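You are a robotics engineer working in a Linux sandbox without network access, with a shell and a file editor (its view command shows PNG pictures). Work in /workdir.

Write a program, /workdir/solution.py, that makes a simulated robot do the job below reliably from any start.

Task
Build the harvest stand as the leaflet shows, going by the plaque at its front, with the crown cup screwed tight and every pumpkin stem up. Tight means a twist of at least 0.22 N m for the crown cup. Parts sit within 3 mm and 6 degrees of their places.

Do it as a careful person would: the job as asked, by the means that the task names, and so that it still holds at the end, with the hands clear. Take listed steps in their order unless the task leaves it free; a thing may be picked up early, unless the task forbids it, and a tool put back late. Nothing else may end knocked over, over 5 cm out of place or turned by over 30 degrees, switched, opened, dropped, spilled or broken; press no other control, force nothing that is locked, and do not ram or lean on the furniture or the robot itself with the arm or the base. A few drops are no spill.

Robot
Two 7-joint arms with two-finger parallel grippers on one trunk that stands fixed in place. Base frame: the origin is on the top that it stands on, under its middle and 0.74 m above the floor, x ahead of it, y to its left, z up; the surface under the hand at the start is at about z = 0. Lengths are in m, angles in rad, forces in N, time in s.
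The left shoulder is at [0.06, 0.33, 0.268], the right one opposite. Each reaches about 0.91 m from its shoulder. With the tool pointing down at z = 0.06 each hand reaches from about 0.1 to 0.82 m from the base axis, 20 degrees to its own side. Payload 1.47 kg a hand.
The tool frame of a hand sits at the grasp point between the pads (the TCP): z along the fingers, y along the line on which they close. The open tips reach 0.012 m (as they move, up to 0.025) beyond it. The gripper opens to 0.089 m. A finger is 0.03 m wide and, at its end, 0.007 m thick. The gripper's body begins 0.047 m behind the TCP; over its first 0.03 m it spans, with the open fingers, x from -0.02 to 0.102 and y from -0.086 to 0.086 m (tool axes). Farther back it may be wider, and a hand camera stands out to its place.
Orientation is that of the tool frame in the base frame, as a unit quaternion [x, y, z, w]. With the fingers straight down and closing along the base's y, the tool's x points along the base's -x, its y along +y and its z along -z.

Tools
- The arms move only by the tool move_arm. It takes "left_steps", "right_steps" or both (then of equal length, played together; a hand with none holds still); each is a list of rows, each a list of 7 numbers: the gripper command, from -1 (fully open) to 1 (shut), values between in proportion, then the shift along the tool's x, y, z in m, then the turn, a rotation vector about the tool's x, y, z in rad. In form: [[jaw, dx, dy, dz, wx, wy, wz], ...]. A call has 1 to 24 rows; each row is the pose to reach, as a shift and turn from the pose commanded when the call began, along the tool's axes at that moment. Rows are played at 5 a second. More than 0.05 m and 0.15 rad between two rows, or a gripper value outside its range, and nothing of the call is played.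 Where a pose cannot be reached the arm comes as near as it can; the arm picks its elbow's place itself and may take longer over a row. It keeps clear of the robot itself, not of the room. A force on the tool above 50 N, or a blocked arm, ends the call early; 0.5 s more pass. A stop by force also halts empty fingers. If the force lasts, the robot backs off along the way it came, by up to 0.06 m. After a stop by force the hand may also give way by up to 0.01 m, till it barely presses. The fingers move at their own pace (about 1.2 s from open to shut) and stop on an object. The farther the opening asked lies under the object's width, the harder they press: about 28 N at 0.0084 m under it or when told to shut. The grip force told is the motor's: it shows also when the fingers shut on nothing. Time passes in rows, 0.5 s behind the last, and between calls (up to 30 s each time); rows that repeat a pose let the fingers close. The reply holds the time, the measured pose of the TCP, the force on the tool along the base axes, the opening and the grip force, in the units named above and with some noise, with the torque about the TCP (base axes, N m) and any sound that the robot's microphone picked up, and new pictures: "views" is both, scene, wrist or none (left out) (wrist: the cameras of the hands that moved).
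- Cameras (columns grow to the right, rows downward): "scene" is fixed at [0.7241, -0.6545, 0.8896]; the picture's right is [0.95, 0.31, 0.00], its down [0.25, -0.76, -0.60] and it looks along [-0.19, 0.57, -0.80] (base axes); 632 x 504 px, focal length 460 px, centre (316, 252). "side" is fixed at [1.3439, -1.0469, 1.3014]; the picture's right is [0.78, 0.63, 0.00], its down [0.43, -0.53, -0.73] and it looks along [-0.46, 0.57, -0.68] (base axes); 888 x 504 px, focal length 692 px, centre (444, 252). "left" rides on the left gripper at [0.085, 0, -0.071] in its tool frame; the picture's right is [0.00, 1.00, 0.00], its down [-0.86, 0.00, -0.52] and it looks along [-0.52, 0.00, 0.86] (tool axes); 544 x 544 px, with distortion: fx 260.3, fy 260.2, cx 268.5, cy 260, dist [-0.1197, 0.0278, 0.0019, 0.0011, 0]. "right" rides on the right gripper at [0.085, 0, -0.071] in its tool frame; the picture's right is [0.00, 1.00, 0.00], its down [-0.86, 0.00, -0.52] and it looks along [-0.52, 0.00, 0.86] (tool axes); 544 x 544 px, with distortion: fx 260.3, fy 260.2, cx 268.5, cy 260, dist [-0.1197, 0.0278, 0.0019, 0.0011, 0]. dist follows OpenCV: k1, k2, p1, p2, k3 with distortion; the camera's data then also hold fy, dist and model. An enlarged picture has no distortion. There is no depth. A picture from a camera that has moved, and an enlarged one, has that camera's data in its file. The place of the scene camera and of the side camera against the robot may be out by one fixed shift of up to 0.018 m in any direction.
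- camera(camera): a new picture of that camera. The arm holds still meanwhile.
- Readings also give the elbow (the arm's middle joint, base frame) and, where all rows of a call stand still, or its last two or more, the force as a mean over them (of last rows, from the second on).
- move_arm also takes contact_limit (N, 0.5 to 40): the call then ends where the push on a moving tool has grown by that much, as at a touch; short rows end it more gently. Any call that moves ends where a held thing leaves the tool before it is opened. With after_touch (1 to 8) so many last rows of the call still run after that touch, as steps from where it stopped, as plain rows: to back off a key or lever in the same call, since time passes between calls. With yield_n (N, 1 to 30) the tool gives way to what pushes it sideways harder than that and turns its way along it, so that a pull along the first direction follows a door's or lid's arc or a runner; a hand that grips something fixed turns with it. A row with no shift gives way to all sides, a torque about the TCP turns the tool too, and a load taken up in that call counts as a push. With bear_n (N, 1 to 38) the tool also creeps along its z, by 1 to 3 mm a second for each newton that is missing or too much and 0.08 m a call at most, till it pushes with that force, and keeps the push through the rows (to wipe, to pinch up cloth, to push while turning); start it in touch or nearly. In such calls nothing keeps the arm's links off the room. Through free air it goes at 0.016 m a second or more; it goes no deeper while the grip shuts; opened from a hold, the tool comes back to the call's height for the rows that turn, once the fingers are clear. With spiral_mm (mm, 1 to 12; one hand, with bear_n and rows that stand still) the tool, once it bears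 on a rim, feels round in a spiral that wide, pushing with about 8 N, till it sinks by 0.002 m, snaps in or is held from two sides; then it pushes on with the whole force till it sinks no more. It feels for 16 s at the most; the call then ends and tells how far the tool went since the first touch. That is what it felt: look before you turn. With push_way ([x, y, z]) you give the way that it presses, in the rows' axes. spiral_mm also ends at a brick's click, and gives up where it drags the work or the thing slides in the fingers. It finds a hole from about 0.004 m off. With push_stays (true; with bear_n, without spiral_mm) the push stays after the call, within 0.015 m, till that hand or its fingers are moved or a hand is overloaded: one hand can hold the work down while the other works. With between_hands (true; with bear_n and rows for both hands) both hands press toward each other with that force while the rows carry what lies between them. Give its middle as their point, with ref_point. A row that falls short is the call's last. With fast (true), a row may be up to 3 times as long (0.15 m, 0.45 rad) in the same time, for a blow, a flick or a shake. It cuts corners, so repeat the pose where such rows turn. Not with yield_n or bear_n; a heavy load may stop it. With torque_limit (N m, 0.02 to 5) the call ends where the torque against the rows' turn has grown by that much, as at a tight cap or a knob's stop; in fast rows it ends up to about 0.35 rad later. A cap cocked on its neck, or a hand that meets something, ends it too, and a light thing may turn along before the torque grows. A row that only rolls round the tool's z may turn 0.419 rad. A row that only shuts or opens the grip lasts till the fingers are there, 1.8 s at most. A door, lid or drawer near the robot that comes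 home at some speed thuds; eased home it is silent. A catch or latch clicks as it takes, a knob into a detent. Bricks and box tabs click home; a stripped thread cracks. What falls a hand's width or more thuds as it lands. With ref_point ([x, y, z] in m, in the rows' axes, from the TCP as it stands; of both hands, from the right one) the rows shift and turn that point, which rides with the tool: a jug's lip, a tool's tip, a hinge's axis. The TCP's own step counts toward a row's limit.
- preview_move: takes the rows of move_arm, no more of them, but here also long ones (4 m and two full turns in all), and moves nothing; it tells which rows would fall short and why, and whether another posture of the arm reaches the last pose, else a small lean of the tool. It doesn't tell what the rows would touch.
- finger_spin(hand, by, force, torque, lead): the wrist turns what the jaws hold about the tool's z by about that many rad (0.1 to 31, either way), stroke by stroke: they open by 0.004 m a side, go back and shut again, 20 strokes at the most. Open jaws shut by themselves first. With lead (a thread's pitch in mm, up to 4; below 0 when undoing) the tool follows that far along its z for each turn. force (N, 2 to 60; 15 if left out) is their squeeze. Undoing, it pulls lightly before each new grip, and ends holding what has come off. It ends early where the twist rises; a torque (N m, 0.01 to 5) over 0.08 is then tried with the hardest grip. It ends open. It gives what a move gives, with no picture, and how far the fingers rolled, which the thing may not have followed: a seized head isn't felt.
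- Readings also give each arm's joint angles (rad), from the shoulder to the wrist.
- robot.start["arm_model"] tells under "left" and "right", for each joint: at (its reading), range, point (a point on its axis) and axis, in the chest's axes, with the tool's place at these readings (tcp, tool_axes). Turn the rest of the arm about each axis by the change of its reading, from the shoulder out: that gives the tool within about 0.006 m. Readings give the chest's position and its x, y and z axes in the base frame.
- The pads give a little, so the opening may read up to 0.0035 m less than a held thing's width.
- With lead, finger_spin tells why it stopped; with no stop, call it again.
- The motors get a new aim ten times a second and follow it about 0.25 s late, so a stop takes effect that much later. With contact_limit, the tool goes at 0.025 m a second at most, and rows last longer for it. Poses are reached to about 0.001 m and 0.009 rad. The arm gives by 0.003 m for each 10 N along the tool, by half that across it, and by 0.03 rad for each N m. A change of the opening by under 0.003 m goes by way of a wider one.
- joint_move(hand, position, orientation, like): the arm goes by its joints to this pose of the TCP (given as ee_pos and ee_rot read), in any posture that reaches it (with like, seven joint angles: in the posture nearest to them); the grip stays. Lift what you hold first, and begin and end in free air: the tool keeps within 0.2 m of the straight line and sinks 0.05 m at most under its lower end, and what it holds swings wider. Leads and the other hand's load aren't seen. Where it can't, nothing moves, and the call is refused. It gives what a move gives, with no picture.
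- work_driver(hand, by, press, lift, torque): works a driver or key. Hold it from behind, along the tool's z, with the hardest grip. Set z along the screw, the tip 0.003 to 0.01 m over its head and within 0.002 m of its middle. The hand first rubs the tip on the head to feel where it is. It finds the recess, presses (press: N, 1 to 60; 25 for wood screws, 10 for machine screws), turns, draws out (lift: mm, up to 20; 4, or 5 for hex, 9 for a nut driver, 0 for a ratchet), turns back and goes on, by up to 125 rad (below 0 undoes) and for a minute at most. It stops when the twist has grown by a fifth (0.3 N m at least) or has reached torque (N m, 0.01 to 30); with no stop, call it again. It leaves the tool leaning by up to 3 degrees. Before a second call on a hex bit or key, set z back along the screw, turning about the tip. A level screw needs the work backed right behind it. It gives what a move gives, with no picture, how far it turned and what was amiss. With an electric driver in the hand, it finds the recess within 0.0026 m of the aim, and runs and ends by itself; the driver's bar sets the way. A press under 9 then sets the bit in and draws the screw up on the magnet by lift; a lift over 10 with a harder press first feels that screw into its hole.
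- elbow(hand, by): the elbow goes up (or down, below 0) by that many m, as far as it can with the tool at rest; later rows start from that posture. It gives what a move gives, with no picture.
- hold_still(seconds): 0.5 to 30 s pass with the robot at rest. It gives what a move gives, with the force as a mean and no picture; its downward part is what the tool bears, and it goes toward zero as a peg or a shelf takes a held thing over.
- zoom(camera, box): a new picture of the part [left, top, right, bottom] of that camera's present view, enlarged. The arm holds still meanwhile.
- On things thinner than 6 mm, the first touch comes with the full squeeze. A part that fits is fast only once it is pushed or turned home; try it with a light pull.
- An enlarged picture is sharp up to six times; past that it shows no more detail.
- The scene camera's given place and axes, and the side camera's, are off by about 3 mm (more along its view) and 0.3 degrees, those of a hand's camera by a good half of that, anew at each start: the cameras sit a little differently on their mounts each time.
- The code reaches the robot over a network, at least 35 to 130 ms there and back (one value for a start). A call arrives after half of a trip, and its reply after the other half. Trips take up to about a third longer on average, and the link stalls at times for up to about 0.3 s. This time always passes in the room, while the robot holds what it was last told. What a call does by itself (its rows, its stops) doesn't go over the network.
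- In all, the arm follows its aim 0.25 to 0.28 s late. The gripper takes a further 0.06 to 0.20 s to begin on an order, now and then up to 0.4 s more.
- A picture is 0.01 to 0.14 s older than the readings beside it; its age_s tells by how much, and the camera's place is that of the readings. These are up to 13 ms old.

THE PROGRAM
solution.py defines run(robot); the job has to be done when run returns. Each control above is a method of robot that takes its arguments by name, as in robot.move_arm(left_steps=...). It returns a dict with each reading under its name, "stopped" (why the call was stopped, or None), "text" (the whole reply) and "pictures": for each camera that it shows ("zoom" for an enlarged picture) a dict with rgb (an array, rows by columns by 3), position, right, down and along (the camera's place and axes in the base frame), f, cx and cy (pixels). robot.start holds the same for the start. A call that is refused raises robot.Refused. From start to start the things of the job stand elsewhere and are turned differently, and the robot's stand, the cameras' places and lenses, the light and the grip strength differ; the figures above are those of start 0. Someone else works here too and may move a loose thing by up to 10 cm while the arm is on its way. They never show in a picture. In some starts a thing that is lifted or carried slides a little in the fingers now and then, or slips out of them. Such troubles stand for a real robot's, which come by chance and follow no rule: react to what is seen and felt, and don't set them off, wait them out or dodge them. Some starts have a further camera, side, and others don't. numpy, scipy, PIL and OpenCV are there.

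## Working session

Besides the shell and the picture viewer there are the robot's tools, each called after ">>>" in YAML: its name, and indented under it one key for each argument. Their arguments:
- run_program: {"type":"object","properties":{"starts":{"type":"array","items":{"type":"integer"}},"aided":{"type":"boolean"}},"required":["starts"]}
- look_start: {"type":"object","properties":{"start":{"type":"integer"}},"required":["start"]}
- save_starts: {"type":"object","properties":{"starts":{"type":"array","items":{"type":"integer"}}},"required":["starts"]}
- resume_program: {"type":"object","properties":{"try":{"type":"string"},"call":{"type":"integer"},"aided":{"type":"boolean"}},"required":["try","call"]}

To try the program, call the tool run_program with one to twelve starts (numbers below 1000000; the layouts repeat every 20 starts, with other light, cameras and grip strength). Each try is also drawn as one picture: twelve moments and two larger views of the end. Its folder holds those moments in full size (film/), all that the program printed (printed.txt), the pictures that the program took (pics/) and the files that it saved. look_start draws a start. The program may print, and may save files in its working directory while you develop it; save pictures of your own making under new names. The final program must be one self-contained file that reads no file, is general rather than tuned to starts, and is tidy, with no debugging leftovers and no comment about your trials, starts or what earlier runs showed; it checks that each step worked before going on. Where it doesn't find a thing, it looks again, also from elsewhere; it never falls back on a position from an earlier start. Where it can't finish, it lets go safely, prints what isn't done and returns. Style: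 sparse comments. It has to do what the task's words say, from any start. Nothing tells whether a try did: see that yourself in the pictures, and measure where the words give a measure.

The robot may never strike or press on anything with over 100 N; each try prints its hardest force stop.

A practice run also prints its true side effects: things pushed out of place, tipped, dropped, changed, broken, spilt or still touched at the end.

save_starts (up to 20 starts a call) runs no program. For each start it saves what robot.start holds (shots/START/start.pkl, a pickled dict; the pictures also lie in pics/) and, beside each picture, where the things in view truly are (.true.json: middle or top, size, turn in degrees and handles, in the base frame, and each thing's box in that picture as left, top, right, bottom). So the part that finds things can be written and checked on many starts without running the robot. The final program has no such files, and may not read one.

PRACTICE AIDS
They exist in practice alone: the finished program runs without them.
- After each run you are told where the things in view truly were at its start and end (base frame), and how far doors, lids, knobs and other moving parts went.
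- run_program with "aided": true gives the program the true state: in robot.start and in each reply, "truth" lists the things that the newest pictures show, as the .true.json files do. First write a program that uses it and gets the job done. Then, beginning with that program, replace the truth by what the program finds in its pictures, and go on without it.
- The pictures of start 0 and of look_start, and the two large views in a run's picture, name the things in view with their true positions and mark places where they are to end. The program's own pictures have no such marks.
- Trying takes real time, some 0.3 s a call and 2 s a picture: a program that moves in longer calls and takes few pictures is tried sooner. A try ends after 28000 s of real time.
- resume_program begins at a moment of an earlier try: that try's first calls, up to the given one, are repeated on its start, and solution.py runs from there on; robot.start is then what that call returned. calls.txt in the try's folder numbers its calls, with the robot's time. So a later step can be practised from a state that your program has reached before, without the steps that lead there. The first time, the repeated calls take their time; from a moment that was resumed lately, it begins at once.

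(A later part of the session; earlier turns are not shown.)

```bash
cd /workdir && ls && wc -l src/* && cat src/1_geom.py src/2_kit.py
```

```text
dev
pics
runs
shots
solution.py
src
start0
   97 src/1_geom.py
   79 src/2_kit.py
  404 src/3_view.py
  170 src/4_arm.py
   78 src/5_plan.py
  246 src/6_bench.py
  280 src/7_job.py
 1354 total
"""Builds the harvest stand of the leaflet, working from the hand cameras."""
from copy import copy
from dataclasses import dataclass
from functools import cached_property
from itertools import product

import cv2
import numpy as np
from scipy.ndimage import gaussian_filter1d, grey_dilation, maximum_filter1d
from scipy.optimize import least_squares
from scipy.spatial.transform import Rotation

PI = np.pi
UP = np.array([0.0, 0.0, 1.0])


# ---------------------------------------------------------------- geometry

def pose(position, rotvec=(0, 0, 0)):
    T = np.eye(4)
    T[:3, :3] = cv2.Rodrigues(np.array(rotvec, float))[0]
    T[:3, 3] = position
    return T


def upright(x, y, z, yaw=0.0):
    return pose([x, y, z], [0, 0, yaw])


def hand_pose(position, yaw, tilt=0.0):
    """Fingers down, camera towards yaw; a positive tilt leans the wrist away from the camera."""
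    return pose(position, [0, 0, yaw]) @ np.diag([1.0, -1, -1, 1]) @ pose([0, 0, 0], [0, tilt, 0])


def hand_angles(T):
    return np.arctan2(T[0, 1], -T[1, 1]), np.arctan2(T[2, 0], -T[2, 2])


def raised(T, dz):
    return pose([0, 0, dz]) @ T


def apply(T, points):
    return np.asarray(points) @ T[:3, :3].T + T[:3, 3]


def inverse(T):
    return np.linalg.inv(T)


def yaw_of(T):
    return np.arctan2(T[1, 0], T[0, 0])


def turn_of(T):
    return Rotation.from_matrix(T[:3, :3]).as_rotvec()


def wrap(angle, period=2 * PI):
    return (angle + period / 2) % period - period / 2


def heading(angle):
    return np.stack([np.cos(angle), np.sin(angle), 0 * angle], -1)


def norm(v):
    return np.linalg.norm(v, axis=-1)


def unit(v):
    return v / np.maximum(norm(v), 1e-12)[..., None]


def circle(r, z, n=48):
    return r * heading(np.arange(n) * 2 * PI / n) + z * UP


def square(half, z):
    return np.array([[half, half, z], [-half, half, z], [-half, -half, z], [half, -half, z]])


def lathe(*profile):
    return np.vstack([circle(r, z) for r, z in profile])


def prism(half, z0, z1):
    return np.vstack([square(half, z0), square(half, z1)])


def between(A, B, n):
    """n poses leading from A (left out) to B."""
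    turn = turn_of(inverse(A) @ B)
    return [pose(s * (B[:3, 3] - A[:3, 3])) @ A @ pose([0, 0, 0], s * turn)
            for s in np.arange(1, n + 1) / n]


# ---------------------------------------------------------------- the kit

MAT_TOP = 0.008
BASE_TOP = 0.024
POST_TOP, STUD_TOP = 0.1911, 0.206
BORE = 0.00875
LEANS = (0.0, -0.13, -0.26, 0.17, 0.33, 0.48)


@dataclass(frozen=True, eq=False)
class Kind:
    """A part's shape, in a frame at the middle of its foot."""
    name: str
    radius: float
    height: float
    solids: tuple          # convex pieces, as vertices
    rims: tuple = ()       # closed edges that show from above
    rings: tuple = ()      # brass rings: bearing, distance, mean radius
    ring_wall: float = 0.0
    ring_height: float = 0.0
    marks: tuple = ()      # colours and points that have them, the main colour first
    crest: tuple = ()      # a colour and its points that tell the top from the bottom
    floor: float = 0.0     # height at which other parts stand on or in it
    width: float = 0.0     # between the pads
    pinch: float = 0.0     # height at which the pads hold it
    tilts: tuple = LEANS   # leans of the hand that suit it
    grain: float = 0.001   # how far its true outline may stray from this shape
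    is_square: bool = False


def gourd(radius, bulge, height):
    angles = np.linspace(-PI / 2, PI / 2, 13)
    return lathe(*zip(radius - bulge + bulge * np.cos(angles), height / 2 * (1 + np.sin(angles))))


def spacer(name, width, height, pinch, tilts):
    half = width / 2 - 0.0003
    return Kind(name, 0.707 * width, height, (prism(half, 0, height),),
                rims=(square(half, height), square(BORE, height)),
                marks=(("wood", circle(width / 4 + 0.006, height, 12)), ("hole", circle(0.005, height, 8))),
                width=width, pinch=pinch, tilts=tilts, is_square=True)


BASE = Kind("stand base", 0.119, BASE_TOP,
            (prism(0.00775, BASE_TOP, POST_TOP), lathe((0.00375, POST_TOP), (0.00375, 0.2052), (0.003, STUD_TOP))),
            rims=(circle(0.003, STUD_TOP),), floor=BASE_TOP, ring_wall=0.00245, ring_height=0.0056,
            rings=tuple((k * PI / 3, 0.085, 0.02195 if k % 2 else 0.02895) for k in range(6)))
POT = Kind("thumb pot", 0.026, 0.046,
           (lathe((0.0175, 0), (0.025, 0.0385)), lathe((0.026, 0.0385), (0.026, 0.045), (0.025, 0.046))),
           rims=(circle(0.0225, 0.046),), floor=0.005, width=0.052, pinch=0.040,
           marks=(("pale", circle(0.024, 0.045, 12)), ("grey", circle(0.007, 0.042, 8)),
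                  ("grey", circle(0.002, 0.042, 4))))
PLUG = Kind("thyme plug", 0.021, 0.081, (lathe((0.0144, 0), (0.0206, 0.0438)),),
            rims=(circle(0.0179, 0.0475), circle(0.0206, 0.0438)), width=0.0412, pinch=0.048,
            marks=(("green", circle(0.009, 0.072, 12)),))
WHITE = Kind("white pumpkin", 0.026, 0.043, (gourd(0.026, 0.0145, 0.0368),), width=0.052, pinch=0.022, grain=0.002,
             marks=(("pale", circle(0.018, 0.028, 12)), ("stem", circle(0.002, 0.040, 4))),
             crest=("stem", circle(0.002, 0.038, 6)))
LONG = spacer("long spacer", 0.036, 0.095, 0.081, (0.7,))
DECK = Kind("round deck", 0.082, 0.012, (prism(0.0137, 0.008, 0.024),),
            rims=(square(0.0137, 0.024), square(BORE, 0.024)), floor=0.008, ring_wall=0.002, ring_height=0.0047,
            rings=tuple((k * PI / 2, 0.0545, 0.0247) for k in range(4)),
            width=0.028, pinch=0.0225, tilts=(0.5,), is_square=True)
CUP = Kind("candle cup", 0.0225, 0.022, (lathe((0.020, 0), (0.0223, 0.0036), (0.0223, 0.0205), (0.0213, 0.022)),),
           rims=(circle(0.0167, 0.022), circle(0.0213, 0.022)), floor=0.004, width=0.045, pinch=0.020,
           marks=(("yellow", circle(0.0195, 0.021, 16)),))
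CANDLE = Kind("candle", 0.015, 0.046, (lathe((0.0135, 0), (0.015, 0.0015), (0.015, 0.044), (0.0135, 0.046)),),
              rims=(circle(0.0135, 0.046),), width=0.030, pinch=0.036,
              marks=(("wax", np.vstack([circle(0.011, 0.044, 8), circle(0.011, 0.015, 8)])),))
ORANGE = Kind("orange pumpkin", 0.022, 0.040, (gourd(0.0218, 0.0098, 0.0307),), width=0.0436, pinch=0.023, grain=0.002,
              marks=(("orange", circle(0.016, 0.020, 16)),), crest=("stem", circle(0.002, 0.034, 6)))
SHORT = spacer("short spacer", 0.028, 0.050, 0.044, (0.0, 0.25))
CROWN = Kind("crown cup", 0.0275, 0.031,
             (lathe((0.0133, 0), (0.0133, 0.015)), lathe((0.022, 0.015), (0.0271, 0.0205), (0.0271, 0.030))),
             rims=(circle(0.0243, 0.031),), floor=0.0205, width=0.055, pinch=0.026, tilts=(0.0,),
             marks=(("yellow", np.vstack([circle(0.025, 0.029, 16), circle(0.01, 0.029, 4)])),))
KIT = {DECK: 1, POT: 3, PLUG: 3, WHITE: 3, ORANGE: 3, CANDLE: 2, CROWN: 1, CUP: 2, LONG: 1, SHORT: 1}
```

```bash
cd /workdir && cat src/3_view.py
```

```text
# ---------------------------------------------------------------- pictures

PLATE_CAST = (0.11, 0.09)
SAT = 0.03
OPPONENT = np.array([[0.35, 0.45, 0.2], [1.5, -1.5, 0], [0, 1.5, -1.5]], np.float32).T


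class View:
    """One picture with its camera. For a hand camera, arm supplies the corrections that are known."""

    def __init__(self, picture, arm=None):
        self.rgb = picture["rgb"].astype(np.float32)
        self.focal = float(picture["f"]), float(picture.get("fy", picture["f"]))
        self.centre = float(picture["cx"]), float(picture["cy"])
        self.dist = picture.get("dist")
        axes = np.array([picture["right"], picture["down"], picture["along"]]).T
        self.nominal = pose(picture["position"], Rotation.from_matrix(axes).as_rotvec())
        self.mount, self.cast, self.tool, self.gap = np.eye(4), PLATE_CAST, None, 0.0
        self.hiders, self.fields = [], {}
        if arm:
            self.nominal[:3, 3] -= arm.camera_shift
            self.mount, self.cast, self.gap = arm.mount, arm.cast, arm.gap
            self.tool = self.nominal @ inverse(arm.camera)

    @property
    def frame(self):
        return self.nominal @ self.mount

    @property
    def eye(self):
        return self.frame[:3, 3]

    def project(self, points, frame=None):
        return self.through_lens(*np.moveaxis(apply(inverse(self.frame if frame is None else frame), points), -1, 0))

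    def project_shifted(self, points, shifts):
        """Pixels of all the points (columns) at all the shifts (rows)."""
        points, shifts = apply(inverse(self.frame), points).T, (shifts @ self.frame[:3, :3]).T
        return self.through_lens(*points.astype(np.float32, "C")[:, None] + shifts.astype(np.float32, "C")[..., None])

    def through_lens(self, x, y, z):
        depth = np.maximum(z, 1e-3)
        x, y = np.clip(x / depth, -4, 4), np.clip(y / depth, -4, 4)
        if self.dist is not None:
            k1, k2, p1, p2, k3 = self.dist
            r = x * x + y * y
            gain = 1 + r * (k1 + r * (k2 + r * k3))
            x, y = (x * gain + 2 * p1 * x * y + p2 * (r + 2 * x * x),
                    y * gain + p1 * (r + 2 * y * y) + 2 * p2 * x * y)
        return np.stack([x * self.focal[0] + self.centre[0], y * self.focal[1] + self.centre[1]], -1)

    def scale(self, point):
        """Pixels per metre near a point."""
        return self.focal[0] / max(apply(inverse(self.frame), point)[2], 0.03)

    def sample(self, pixels, image=None):
        image = self.rgb if image is None else image
        flat = pixels.reshape(-1, 2).astype(np.float32)
        rows = np.pad(flat, ((0, -len(flat) % 1024 + 1024), (0, 0))).reshape(-1, 1024, 2)
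        values = cv2.remap(image, rows, None, cv2.INTER_LINEAR, borderMode=cv2.BORDER_REPLICATE)
        values = values.reshape((-1,) + image.shape[2:])[:len(flat)]
        return values.reshape(pixels.shape[:-1] + image.shape[2:])

    @cached_property
    def colours(self):
        """How much each pixel is of each colour, judged against the cast of the base plate."""
        logs = np.log(cv2.GaussianBlur(self.rgb, (0, 0), 0.8) + 8)
        red = logs[..., 0] - logs[..., 1] - float(self.cast[0])
        warm = logs[..., 1] - logs[..., 2] - float(self.cast[1])
        size = int(0.035 * self.scale(self.eye * [1, 1, 0] + 0.04 * UP)) | 1
        light = logs[..., 1] - cv2.blur(logs[..., 1], (4 * size, 4 * size))
        dip = cv2.morphologyEx(logs[..., 1], cv2.MORPH_CLOSE, np.ones((size, size))) - logs[..., 1]
        grey = ramp(warm + red, 0.26, 0.12) * ramp(red, -0.2, -0.12)
        yellow = ramp(warm, 0.33, 0.5) * ramp(red, -0.1, -0.02) * ramp(red, 0.38, 0.28)
        return {"grey": grey, "pale": grey * ramp(light, -0.1, 0.2),
                "stem": ramp(warm, 0.12, 0.28) * ramp(warm, 0.7, 0.58) * ramp(red, 0.32, 0.22),
                "yellow": yellow, "wax": yellow * ramp(light, -0.1, 0.25),
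                "green": ramp(warm, 0.25, 0.4) * ramp(red, -0.02, -0.1),
                "orange": ramp(warm, 0.35, 0.5) * ramp(red, 0.25, 0.35),
                "wood": ramp(warm, 0.08, 0.18) * ramp(warm, 0.52, 0.42) * ramp(light, -0.5, -0.2),
                "hole": ramp(dip, 0.25, 0.7) * ramp(warm, 0.55, 0.42) * ramp(light, -0.2, -0.6)}

    def edge_field(self, width):
        """For each pixel, how clear an edge of that width runs there, times cosine and sine of twice its direction."""
        if width not in self.fields:
            soft = cv2.GaussianBlur(self.rgb, (0, 0), width) @ OPPONENT
            gain = width / 8 / (soft[..., :1] + 30)
            x, y = cv2.Sobel(soft, -1, 1, 0) * gain, cv2.Sobel(soft, -1, 0, 1) * gain
            xx, yy, xy = (x * x).sum(-1), (y * y).sum(-1), (x * y).sum(-1)
            strength = np.sqrt(xx + yy) + 1e-6
            self.fields[width] = np.stack([xx - yy, 2 * xy], -1) / (strength * (strength + SAT))[..., None]
        return self.fields[width]

    def shows(self, points, hiders=()):
        """Which points lie in the picture and behind neither the hand nor one of the hiders (upright cylinders)."""
        points = np.asarray(points)
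        pixels = self.project(points)
        seen = np.all((pixels > 3) & (pixels < np.array(self.rgb.shape[1::-1]) - 4), -1)
        if self.tool is not None:
            to_tool = inverse(self.tool)
            eye = apply(to_tool, self.eye)
            rays = apply(to_tool, points) - eye + 1e-9
            for low, high in gripper_boxes(self.gap):
                a, b = (low - eye) / rays, (high - eye) / rays
                enter, leave = np.minimum(a, b).max(-1), np.maximum(a, b).min(-1)
                seen &= (enter > leave) | (enter > 1) | (leave < 0)
        rays = self.eye - points + 1e-9
        for x, y, radius, low, high in [*self.hiders, *hiders]:
            aside = [x, y] - points[..., :2]
            first = np.maximum((low - points[..., 2]) / rays[..., 2], 0)
            last = (high - points[..., 2]) / rays[..., 2]
            nearest = np.clip(np.sum(aside * rays[..., :2], -1) / norm(rays[..., :2]) ** 2, first, last)
            seen &= (last < first) | (norm(aside - nearest[..., None] * rays[..., :2]) > radius)
        return seen


def finger_reach(gap):
    return np.sqrt(0.055 ** 2 - (min(gap, 0.089) / 2 - 0.009) ** 2) - 0.0295


def gripper_boxes(gap):
    """Fingers, knuckles and body as boxes (low and high corner) in the tool frame."""
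    half, tip = gap / 2, finger_reach(gap)
    finger = [([-0.016, half, tip - 0.05], [0.016, half + 0.008, tip]),
              ([-0.010, half, tip - 0.05], [0.010, half + 0.014, tip - 0.011]),
              ([-0.015, half, -0.047], [0.015, half + 0.022, tip - 0.04]),
              ([-0.008, half, -0.075], [0.008, 0.060 + 0.6 * half, tip - 0.056])]
    boxes = [np.sort(np.array(box) * [1, side, 1], 0) for box in finger for side in (1, -1)]
    return boxes + [np.array([[-0.023, -0.052, -0.07], [0.023, 0.052, -0.047]])]


def ramp(x, zero, one):
    return np.clip((x - zero) / (one - zero), 0, 1)


def yellowness(rgb):
    return (rgb[..., 1] - rgb[..., 2]) / (rgb[..., 1] + 10)


def ground_grid(centre, reach, step, z):
    offsets = np.arange(-round(reach / step), round(reach / step) + 1) * step
    x, y = np.meshgrid(centre[0] + offsets, centre[1] + offsets)
    return np.stack([x, y, np.full_like(x, z)], -1)


def find_rings(view, kind, centre, reach, z):
    """Best upright pose for a plate with brass rings near centre, and how clearly they show."""
    step = 0.002 if reach > 0.2 else 0.001
    margin = round(kind.radius / step)
    grid = ground_grid(centre, reach + margin * step, step, z + kind.floor + kind.ring_height / 2)
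    flat = np.clip(yellowness(view.sample(view.project(grid))), -0.1, 0.6)
    seen = view.shows(grid)
    size = len(grid) - 2 * margin

    def shifted(image, offset):
        move = np.float32([[1, 0, -offset[0] / step], [0, 1, -offset[1] / step]])
        return cv2.warpAffine(image, move, image.shape[::-1], borderMode=cv2.BORDER_REPLICATE)

    ridges = {radius: 0 for _, _, radius in kind.rings}
    for way in circle(1, 0, 24):
        ridge = flat - np.maximum(shifted(flat, 0.006 * way), shifted(flat, -0.006 * way))
        ridge = np.clip(ridge, -0.15, 0.15) * seen
        for radius in ridges:
            ridges[radius] += shifted(ridge, radius * way) / (24 * 0.15 * len(kind.rings))
    best = (-1.0, None)
    for yaw in np.arange(0, PI / 2 if kind.is_square else 2 * PI / 3, 0.02):
        total = 0
        for bearing, distance, radius in kind.rings:
            col, row = margin + np.round(distance / step * heading(yaw + bearing)[:2]).astype(int)
            total = total + ridges[radius][row:row + size, col:col + size]
        row, col = np.unravel_index(total.argmax(), total.shape)
        if total[row, col] > best[0]:
            best = (float(total[row, col]), upright(*grid[row + margin, col + margin, :2], z, yaw))
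    return best


def resample(loop, spacing):
    """Evenly spaced points and tangents along a closed polygon."""
    sides = np.roll(loop, -1, 0) - loop
    ends = np.cumsum(norm(sides))
    at = np.arange(spacing / 2, ends[-1], spacing)
    k = np.searchsorted(ends, at)
    tangents = unit(sides[k])
    return loop[k] + sides[k] - (ends[k] - at)[:, None] * tangents, tangents


def outline(view, kind, T, spacing=0.0015):
    """Visible edges of a part: points in its own frame, outward picture normals, and which are brass rings."""
    eye = apply(inverse(T), view.eye)
    curves, hulls = [], []
    for solid in kind.solids:
        pixels = view.project(apply(T, solid)).astype(np.float32)
        order = cv2.convexHull(pixels, returnPoints=False)[:, 0]
        hulls.append(pixels[order])
        curves.append(resample(solid[order], spacing))
    for k, (points, tangents) in enumerate(curves):
        pixels = view.project(apply(T, points))
        keep = np.ones(len(points), bool)
        for hull in hulls[:k] + hulls[k + 1:]:
            keep &= np.array([cv2.pointPolygonTest(hull, tuple(p), False) < 0 for p in pixels], bool)
        curves[k] = (points[keep], tangents[keep])
    curves += [resample(rim, spacing) for rim in kind.rims if eye[2] > rim[0, 2]]
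    if kind.is_square and eye[2] > kind.height:
        points, tangents = resample(square(BORE, 0), spacing / 2)
        through = np.abs(points + (eye - points) * kind.rims[0][0, 2] / eye[2])[:, :2].max(1) < BORE
        curves.append((points[through], tangents[through]))
    plain = sum(len(points) for points, _ in curves)
    for bearing, distance, radius in kind.rings:
        for side in (1, -1):
            ways = circle(1, 0)
            points = distance * heading(bearing) + (radius + side * kind.ring_wall / 2) * ways
            wall_hidden = side * np.sum((eye - points) * ways, 1) < 0
            points[:, 2] = kind.floor + kind.ring_height * wall_hidden
            curves.append((points, side * np.cross(ways, UP)))
    points, tangents = (np.vstack(c) for c in zip(*curves))
    along = unit(view.project(apply(T, points + 1e-4 * tangents)) - view.project(apply(T, points)))
    x, y, z = apply(T, 0.065 * UP)
    leaves = [(x, y, 0.017, z - 0.015, z + 0.015)] * (kind is PLUG)
    seen = view.shows(apply(T, points), leaves)
    return points[seen], (along[:, ::-1] * [1, -1])[seen], (np.arange(len(points)) >= plain)[seen]


def nearest_edges(view, pixels, normals, brass, reach):
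    """Distance along each normal to the likeliest edge, and a weight for it."""
    steps = np.arange(-np.ceil(reach) - 2, np.ceil(reach) + 2.1, 0.5)
    colours = view.sample(pixels[:, None] + steps[:, None] * normals[:, None])
    slope = gaussian_filter1d(colours @ OPPONENT, 2, axis=1, order=1)
    strength = norm(slope) / (colours.mean((1, 2))[:, None] + 30)
    strength[brass] = -gaussian_filter1d(yellowness(colours[brass]), 2, axis=1, order=1)
    before, peak, after = strength[:, :-2], strength[:, 1:-1], strength[:, 2:]
    merit = np.sqrt(np.maximum(peak, 0)) * np.exp(-0.5 * (steps[1:-1] / reach) ** 2)
    merit *= (peak > before) & (peak >= after)
    k = np.arange(len(pixels)), merit.argmax(1)
    nudge = 0.25 * (after[k] - before[k]) / np.maximum(2 * peak[k] - before[k] - after[k], 1e-9)
    weight = np.clip((peak[k] - 0.004) / 0.012, 0, 1) * (merit[k] > 0)
    return steps[1:-1][k[1]] + np.clip(nudge, -0.25, 0.25), weight


def fit(views, kind, T, freedoms, reaches=(0.003, 0.002, 0.001, 0.001), mount_spread=None):
    """Pulls a part's outline onto the pictures' edges.

    freedoms are rows of shift and turn in the part's frame, each as long as its likely error.
    With mount_spread the camera's seat is fitted as well. Gives the pose and the share of the outline that matches.
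    """
    freedoms = np.array(freedoms, float)
    n = len(freedoms)
    x = np.zeros(n if mount_spread is None else n + 6)

    def part_at(x):
        twist = x[:n] @ freedoms
        return T @ pose(twist[:3], twist[3:])

    def mount_at(x, view):
        return view.mount if mount_spread is None else pose(*(x[n:] * mount_spread).reshape(2, 3))

    def pixels_at(x, view, points):
        return view.project(apply(part_at(x), points), view.nominal @ mount_at(x, view))

    match = 0.0
    for reach in reaches:
        rows = []
        for view in views:
            points, normals, brass = outline(view, kind, part_at(x))
            if len(points) < 10:
                return T, 0.0
            pixels = pixels_at(x, view, points)
            window = max(reach * view.scale(apply(part_at(x), points.mean(0))), 2.0)
            offset, weight = nearest_edges(view, pixels, normals, brass, window)
            slopes = [np.sum((pixels_at(x + d, view, points) - pixels) * normals, 1) / 0.01
                      for d in 0.01 * np.eye(len(x))]
            rows.append((np.array(slopes).T * 3 / window, offset * 3 / window, weight))
        J, offset, weight = (np.concatenate(r) for r in zip(*rows))
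        step = np.zeros(len(x))
        for _ in range(8):
            w = 0.3 * weight / (1 + (offset - J @ step) ** 2)
            step = np.linalg.solve((J.T * w) @ J + np.eye(len(x)), (J.T * w) @ offset - x)
        x = x + step
        match = float(np.mean(weight * (np.abs(offset - J @ step) < 1.5)))
        for view in views:
            view.mount = mount_at(x, view)
    return part_at(x), match


def likeness(view, kind, T, shifts, grain):
    """How well the picture's edges and colours fit the part at T, for each of the shifts."""
    points, normals, _ = outline(view, kind, T, max(0.002, 2.5 * grain))
    if len(points) < 10:
        return np.zeros(len(shifts))
    field = view.edge_field(max(round(2 * grain * view.scale(T[:3, 3])) / 2, 1.0))
    x, y = normals.T
    ways = np.stack([x * x - y * y, 2 * x * y], -1).astype(np.float32)
    score = view.sample(view.project_shifted(apply(T, points), shifts), field).reshape(len(shifts), -1) @ ways.ravel()
    score /= len(points)
    if kind.crest:
        colour, points = kind.crest
        if unit(view.eye - apply(T, points[0])) @ T[:3, 2] < 0.2:
            return 0.85 * score
        score *= 0.4 + 0.6 * view.sample(view.project_shifted(apply(T, points), shifts), view.colours[colour]).mean(1)
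    return score


def sweep(views, kind, poses, shifts, grain=0.0004):
    """Each pose at the shift where it looks most like the pictures, as (score, pose), the best first."""
    found = []
    for T in poses:
        scores = np.mean([likeness(view, kind, T, shifts, grain) for view in views], 0)
        found.append((float(scores.max()), pose(shifts[scores.argmax()]) @ T))
    return sorted(found, key=lambda result: -result[0])


def on_table(kind):
    freedoms = np.diag([0.01, 0.01, 0, 0, 0, 0.2])
    return freedoms[[0, 1, 5] if kind.is_square or kind.rings else [0, 1]]


def nearest_yaw(kind, T, former):
    """Of the yaws at which a part looks the same as at T, the nearest to that of its former pose."""
    return yaw_of(former) + wrap(yaw_of(T) - yaw_of(former), 2 * PI / 3 if kind is BASE else PI / 2)


def pinpoint(view, kind, T):
    """The exact pose of a part that stands within a few millimetres of T, and the share of its edges that match."""
    if kind.rings:
        return fit([view], kind, T, on_table(kind))
    _, T = sweep([view], kind, [T], ground_grid([0, 0], 0.008, 0.0006, 0.0).reshape(-1, 3))[0]
    return fit([view], kind, T, on_table(kind), (kind.grain,) * 3)


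def find_held(view, kind, T):
    """Likewise for a part that may have slid or pivoted between fingers that close along its y."""
    ray = unit(apply(inverse(T), view.eye) - kind.height / 2 * UP) * [1, 0, 1]
    across = np.cross(ray, [0, 1, 0])
    freedoms = [[*0.004 * across, 0, 0, 0], [0, 0.001, 0, 0, 0, 0]]
    depths, pivots = [0.0], [0.0]
    if kind not in (WHITE, ORANGE):
        freedoms += [[*0.004 * ray, 0, 0, 0], [-0.1 * kind.pinch, 0, 0, 0, 0.1, 0]]
        depths, pivots = np.arange(-3, 4) * 0.002, np.arange(-2, 3) * 0.06
    if kind.is_square:
        freedoms += [[0, 0.01 * kind.pinch, 0, 0.01, 0, 0], [0, 0, 0, 0, 0, 0.01]]
    if kind.rings:
        return fit([view], kind, T, freedoms)
    shifts = np.array([a * across + b * ray for a in np.arange(-14, 15) * 0.0007 for b in depths])
    poses = [T @ pose(kind.pinch * UP, [0, pivot, 0]) @ pose(-kind.pinch * UP) for pivot in pivots]
    _, T = sweep([view], kind, poses, shifts @ T[:3, :3].T)[0]
    return fit([view], kind, T, freedoms, (kind.grain,) * 3)


def colour_score(views, kind, feet):
    """How well the colours fit an upright part at each of these places."""
    total, count = 0.0, 0.0
    for view in views:
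        middle = feet + kind.height / 2 * UP
        seen = view.shows(middle[..., None, :] + circle(kind.radius, 0, 4)).all(-1)
        score = 1.0
        for colour, points in kind.marks:
            score = score * view.sample(view.project(feet[..., None, :] + points), view.colours[colour]).mean(-1)
        if not kind.is_square:
            around = circle(kind.radius + 0.006, 0, 12)
            beyond = (middle - view.eye) @ around.T > 0
            points = feet[..., None, :] + around + beyond[..., None] * kind.height * UP
            score = score * (1 - 0.8 * view.sample(view.project(points), view.colours[kind.marks[0][0]]).mean(-1))
        total, count = total + seen * score, count + seen
    return total / np.maximum(count, 1)


def find_upright(views, kind, centre, reach, z=MAT_TOP, most=5):
    """Upright parts of a kind near centre, as (score, pose), the best first."""
    if kind.rings:
        score, T = max((find_rings(view, kind, centre, reach, z) for view in views), key=lambda found: found[0])
        return [(score, fit(views, kind, T, on_table(kind))[0])] if score > 0.25 else []
    step = 0.003 if reach > 0.05 else 0.0015
    grid = ground_grid(centre, reach, step, z)
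    scores = cv2.GaussianBlur(colour_score(views, kind, grid), (0, 0), 0.003 / step)
    found = []
    for _ in range(most):
        peak = np.unravel_index(scores.argmax(), scores.shape)
        if scores[peak] < 0.15:
            break
        foot = grid[peak]
        scores[norm(grid - foot) < 0.03] = 0
        showing = [view for view in views if view.shows(foot + kind.height / 2 * UP)]
        yaws = np.arange(4) * PI / 8 if kind.is_square else [0.0]
        fits = [fit(showing, kind, upright(*foot, yaw), on_table(kind), (0.004, 0.003, 0.002, 0.002)) for yaw in yaws]
        T, match = max(fits, key=lambda result: result[1])
        found.append((float(np.sqrt(colour_score(showing, kind, T[:3, 3]) * match)), T))
    return sorted(found, key=lambda result: -result[0])


def stereo_points(first, second):
    """Points above the table, from two pictures whose cameras stand side by side along x."""
    step = 0.0025
    grid = ground_grid(first.eye, 1.0, step, 0.0)
    flats = [view.sample(view.project(grid), np.sqrt(255 * view.rgb[..., 1])).astype(np.uint8)
             for view in (first, second)]
    matcher = cv2.StereoSGBM_create(-16, 96, 7, 400, 1600, disp12MaxDiff=1, uniquenessRatio=25,
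                                    speckleWindowSize=600, speckleRange=1)
    shift = matcher.compute(*flats) / 16 * step
    detail = cv2.blur(np.abs(cv2.Sobel(flats[0], cv2.CV_32F, 1, 0)), (7, 7))
    sure = (shift > 0) & (detail > 12)
    grid, shift = grid[sure], shift[sure, None]
    points = grid + shift / (shift + norm(second.eye - first.eye)) * (first.eye - grid)
    return points[first.shows(points) & second.shows(points)]
```

```bash
cd /workdir && cat src/4_arm.py src/5_plan.py
```

```text
# ---------------------------------------------------------------- the arms

OPEN = 0.089
HIGH = 0.34
PAD = 0.012
HOP = 6
CAMERA_SEAT = (0.085, 0.0, -0.071)
UPPER_ARM, FOREARM = 0.2977, 0.351


class Trouble(Exception):
    """Something did not work and may be tried again."""


class GiveUp(Exception):
    """The job cannot be finished."""


class Arm:
    def __init__(self, robot, readings, name):
        self.robot, self.readings, self.name = robot, readings, name
        self.side = 1 if name == "left" else -1
        self.model = {key: np.array(value) for key, value in robot.start["arm_model"][name].items()}
        self.chest = pose(robot.start["chest position"])
        self.shoulder = apply(self.chest, self.model["point"][0])
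        self.opening = OPEN
        self.mount, self.cast = np.eye(4), PLATE_CAST
        given = View(robot.start["pictures"][name]).nominal
        self.camera = pose(CAMERA_SEAT, turn_of(inverse(self.tool) @ given))
        self.camera_shift = given[:3, 3] - apply(self.tool, CAMERA_SEAT)
        self.lens = View(robot.start["pictures"][name], self)

    def read(self, what):
        return np.array(self.readings[f"{self.name}_{what}"])

    @property
    def tool(self):
        return pose(self.read("ee_pos"), Rotation.from_quat(self.read("ee_rot")).as_rotvec())

    @property
    def gap(self):
        return float(self.read("finger_gap"))

    def call(self, control, **arguments):
        reply = getattr(self.robot, control)(**arguments)
        self.readings.update(reply)
        return reply

    def look(self, points=None):
        """A picture of the hand camera, enlarged on the given points if there are any."""
        size = np.array(self.lens.rgb.shape[1::-1])
        pixels = np.array([0 * size, size]) if points is None else self.view_from(self.tool).project(points)
        pixels = np.clip(pixels, 0, size)
        half = max(np.ptp(pixels, axis=0).max() / 2, size.max() / 12)
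        if half < 0.45 * size.min():
            middle = np.clip((pixels.min(0) + pixels.max(0)) / 2, half, size - half)
            box = np.r_[middle - half, middle + half].tolist()
            view = View(self.call("zoom", camera=self.name, box=box)["pictures"]["zoom"], self)
        else:
            view = View(self.call("camera", camera=self.name)["pictures"][self.name], self)
        self.readings[f"{self.name}_ee_pos"] = view.tool[:3, 3]
        self.readings[f"{self.name}_ee_rot"] = Rotation.from_rotvec(turn_of(view.tool)).as_quat()
        return view

    def view_from(self, T):
        """The camera as it would stand with the tool at T."""
        view = copy(self.lens)
        view.tool, view.nominal, view.mount, view.gap = T, T @ self.camera, self.mount, self.gap
        return view

    def rows(self, poses):
        jaw = float(np.clip(1 - 2 * self.opening / OPEN, -1, 1))
        steps = [inverse(self.tool) @ T for T in poses]
        return {f"{self.name}_steps": [[jaw] + T[:3, 3].tolist() + turn_of(T).tolist() for T in steps]}

    def play(self, poses, **options):
        """Moves through the poses; gives the reason if that was cut short."""
        while poses:
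            rows, last = [], self.tool
            while poses and len(rows) < 24:
                step = inverse(last) @ poses[0]
                n = int(max(norm(step[:3, 3]) / 0.048, norm(turn_of(step)) / 0.14)) + 1
                last = between(last, poses[0], n)[0]
                if norm(turn_of(inverse(self.tool) @ last)) > 1.8:
                    break
                rows.append(last)
                poses = poses[1:] if n == 1 else poses
            stopped = self.call("move_arm", **self.rows(rows), **options)["stopped"]
            if stopped:
                return stopped
        return None

    def bearing(self, position):
        return np.arctan2(position[1] - self.shoulder[1], position[0] - self.shoulder[0])

    def wrist(self, T):
        """The wrist's centre and its roll for a tool pose, with the elbow up."""
        axis = T[:3, 2]
        flange = T[:3, 3] - 0.247 * axis
        ahead = heading(self.bearing(flange)) - 0.4 * UP
        ahead = unit(ahead - (ahead @ axis) * axis)
        return flange - 0.076 * ahead, np.arctan2(ahead @ T[:3, 1], ahead @ T[:3, 0])

    def strain(self, T):
        """Zero for an easy pose, above one where the arm is overstretched, overturned or leans far back."""
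        centre, roll = self.wrist(T)
        span = centre - self.shoulder
        bend = (UPPER_ARM ** 2 + span @ span - FOREARM ** 2) / (2 * UPPER_ARM * norm(span))
        lean = np.arctan2(span[2], norm(span[:2])) + np.arccos(np.clip(bend, -1, 1)) + 0.177 - PI / 2
        return max(0, (norm(span) - 0.59) / 0.048, (0.22 - norm(span[:2])) / 0.05,
                   (abs(roll) - 2.4) / 0.45, (lean - 0.38) / 0.18)

    def crossing(self, A, B):
        """Level poses from under A to under B, HOP of them to a swing, rolling the wrist the way that it can."""
        a, b = ([self.bearing(T[:3, 3]), norm((T[:3, 3] - self.shoulder)[:2]), *hand_angles(T)] for T in (A, B))
        turn = self.wrist(B)[1] - self.wrist(A)[1] + b[0] - a[0]
        turn += wrap(b[2] - a[2] - turn)
        b[2] = a[2] + turn
        lean = max(abs(a[3]), abs(b[3]))
        swings = int(max(norm((B - A)[:2, 3]) / 0.22, abs(turn) * (0.3 + 1.5 * lean), abs(b[3] - a[3]) / 0.5)) + 1
        return [hand_pose(self.shoulder * [1, 1, 0] + reach * heading(bearing), yaw, tilt)
                for bearing, reach, yaw, tilt in np.linspace(a, b, HOP * swings + 1)]

    def move(self, *poses, **options):
        """Moves through the poses and eases into the last."""
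        last = poses[-1]
        back = ([self.tool, *poses][-2] - last)[:3, 3]
        easing = [pose(unit(back) * rest) @ last for rest in (0.012, 0.003) if norm(back) > 1.5 * rest]
        self.confirm(last, self.play([*poses[:-1], *easing, last, last], **options))

    def confirm(self, T, stopped):
        if stopped:
            raise Trouble(f"the {self.name} arm was stopped: {stopped}")
        if norm((self.tool - T)[:3, 3]) > 0.01:
            raise Trouble(f"the {self.name} arm fell short")

    def settle(self, T, point, within):
        """Corrects the pose until a point of the tool frame stands right over its place."""
        for _ in range(6):
            if np.abs(apply(self.tool, point) - apply(T, point))[:2].max() < within:
                break
            self.move(T)

    def set_opening(self, opening):
        self.opening = min(opening, OPEN)
        self.play([self.tool] * 2)

    def tool_at(self, joints):
        T = self.chest
        for point, axis, turn in zip(self.model["point"], self.model["axis"], joints - self.model["at"]):
            T = T @ pose(point, turn * axis) @ pose(-point)
        return T @ pose(self.model["tcp"], Rotation.from_matrix(self.model["tool_axes"].T).as_rotvec())

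    def swing(self, T):
        """Goes to T by the joints, ending with the elbow straight over the line from shoulder to wrist."""
        def miss(joints):
            error = inverse(T) @ self.tool_at(joints)
            return np.r_[error[:3, 3], 0.2 * turn_of(error), joints[2]]

        guess = [-self.side * self.bearing(T[:3, 3]), 0, 0, 1.8, 0, 1.3, self.side * self.wrist(T)[1]]
        try:
            reply = self.call("joint_move", hand=self.name, position=T[:3, 3].tolist(),
                              orientation=Rotation.from_matrix(T[:3, :3]).as_quat().tolist(),
                              like=least_squares(miss, guess).x.tolist())
        except self.robot.Refused:
            dbg("REFUSED", LOG[-1][2])  #DBG
            return self.move(T)
        self.confirm(T, reply["stopped"])


# ---------------------------------------------------------------- keeping clear

WRIST = circle(0.05, -0.05, 8)
MAST = (-0.03, 0.0, 0.07, 0.0, 0.2)


@dataclass(eq=False)
class Part:
    kind: Kind
    pose: np.ndarray
    support: "Part" = None

    @property
    def foot(self):
        return self.pose[:3, 3]

    def cylinders(self):
        """Upright cylinders (x, y, radius, bottom, top) that hold the part."""
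        x, y, z = self.foot
        body = [(x, y, self.kind.radius, z, z + self.kind.height)]
        if self.kind is BASE:
            return body + [(x, y, 0.010, z, z + POST_TOP), (x, y, 0.004, z, z + STUD_TOP)]
        return body + [(x, y, 0.018, z, z + 0.024)] * (self.kind is DECK)


def bounds(kind, T, margin=0.0):
    return apply(T, lathe((kind.radius + margin, -margin / 2), (kind.radius + margin, kind.height + margin / 2)))


def hand_points(gap):
    """Points over the hand, its camera and the wrist, in the tool frame."""
    boxes = gripper_boxes(gap) + [([-0.030, -0.052, -0.11], [0.030, 0.052, -0.09]),
                                  ([-0.056, -0.020, -0.11], [-0.030, 0.020, -0.08]),
                                  ([0.074, -0.013, -0.09], [0.108, 0.013, -0.062]),
                                  ([0.045, -0.006, -0.10], [0.060, 0.006, -0.09])]
    clouds = [lathe((0.041, -0.13), (0.045, -0.17), (0.05, -0.21), (0.05, -0.28))[::3]]
    for low, high in boxes:
        axes = [np.linspace(a, b, int((b - a) / 0.025) + 2) for a, b in zip(low, high)]
        clouds.append(np.stack(np.meshgrid(*axes), -1).reshape(-1, 3))
    return np.vstack(clouds)


def clearance(points, cylinders):
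    c = np.array(cylinders)
    aside = norm(points[:, None, :2] - c[:, :2]) - c[:, 2]
    return np.maximum(aside, points[:, 2:] - c[:, 4]).min()


def ceiling(points, cylinders, margin):
    c = np.array(cylinders)
    return ((norm(points[:, None, :2] - c[:, :2]) < c[:, 2] + margin) * c[:, 4]).max(1)


class Clutter:
    """A height map of what stands about and is not of the kit, such as the leaflet."""
    STEP, CORNER, SIZE = 0.01, np.array([-0.4, -1.0]), 200

    def __init__(self, points, parts):
        points = points[(points[:, 2] > 0.03) & (points[:, 2] < 0.3)]
        for part in parts:
            points = points[norm((points - part.foot)[:, :2]) > part.kind.radius + 0.03]
        heights, counts = np.zeros((2, self.SIZE, self.SIZE))
        np.maximum.at(heights, self.cells(points), points[:, 2])
        np.add.at(counts, self.cells(points), 1)
        flanks = -2.5 * np.maximum(norm(ground_grid([0, 0], 0.12, self.STEP, 0.0)) - 0.025, 0)
        self.heights = grey_dilation(heights * (counts > 5), structure=flanks)

    def cells(self, points):
        return tuple(np.clip(np.round((points[:, :2] - self.CORNER) / self.STEP).astype(int), 0, self.SIZE - 1).T)

    def at(self, points):
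        return self.heights[self.cells(points)]


def grip_pose(kind, foot, yaw, tilt):
    return hand_pose(foot + (kind.pinch + 0.01 * abs(tilt)) * UP, yaw, tilt) @ pose([0, 0, -PAD])
```

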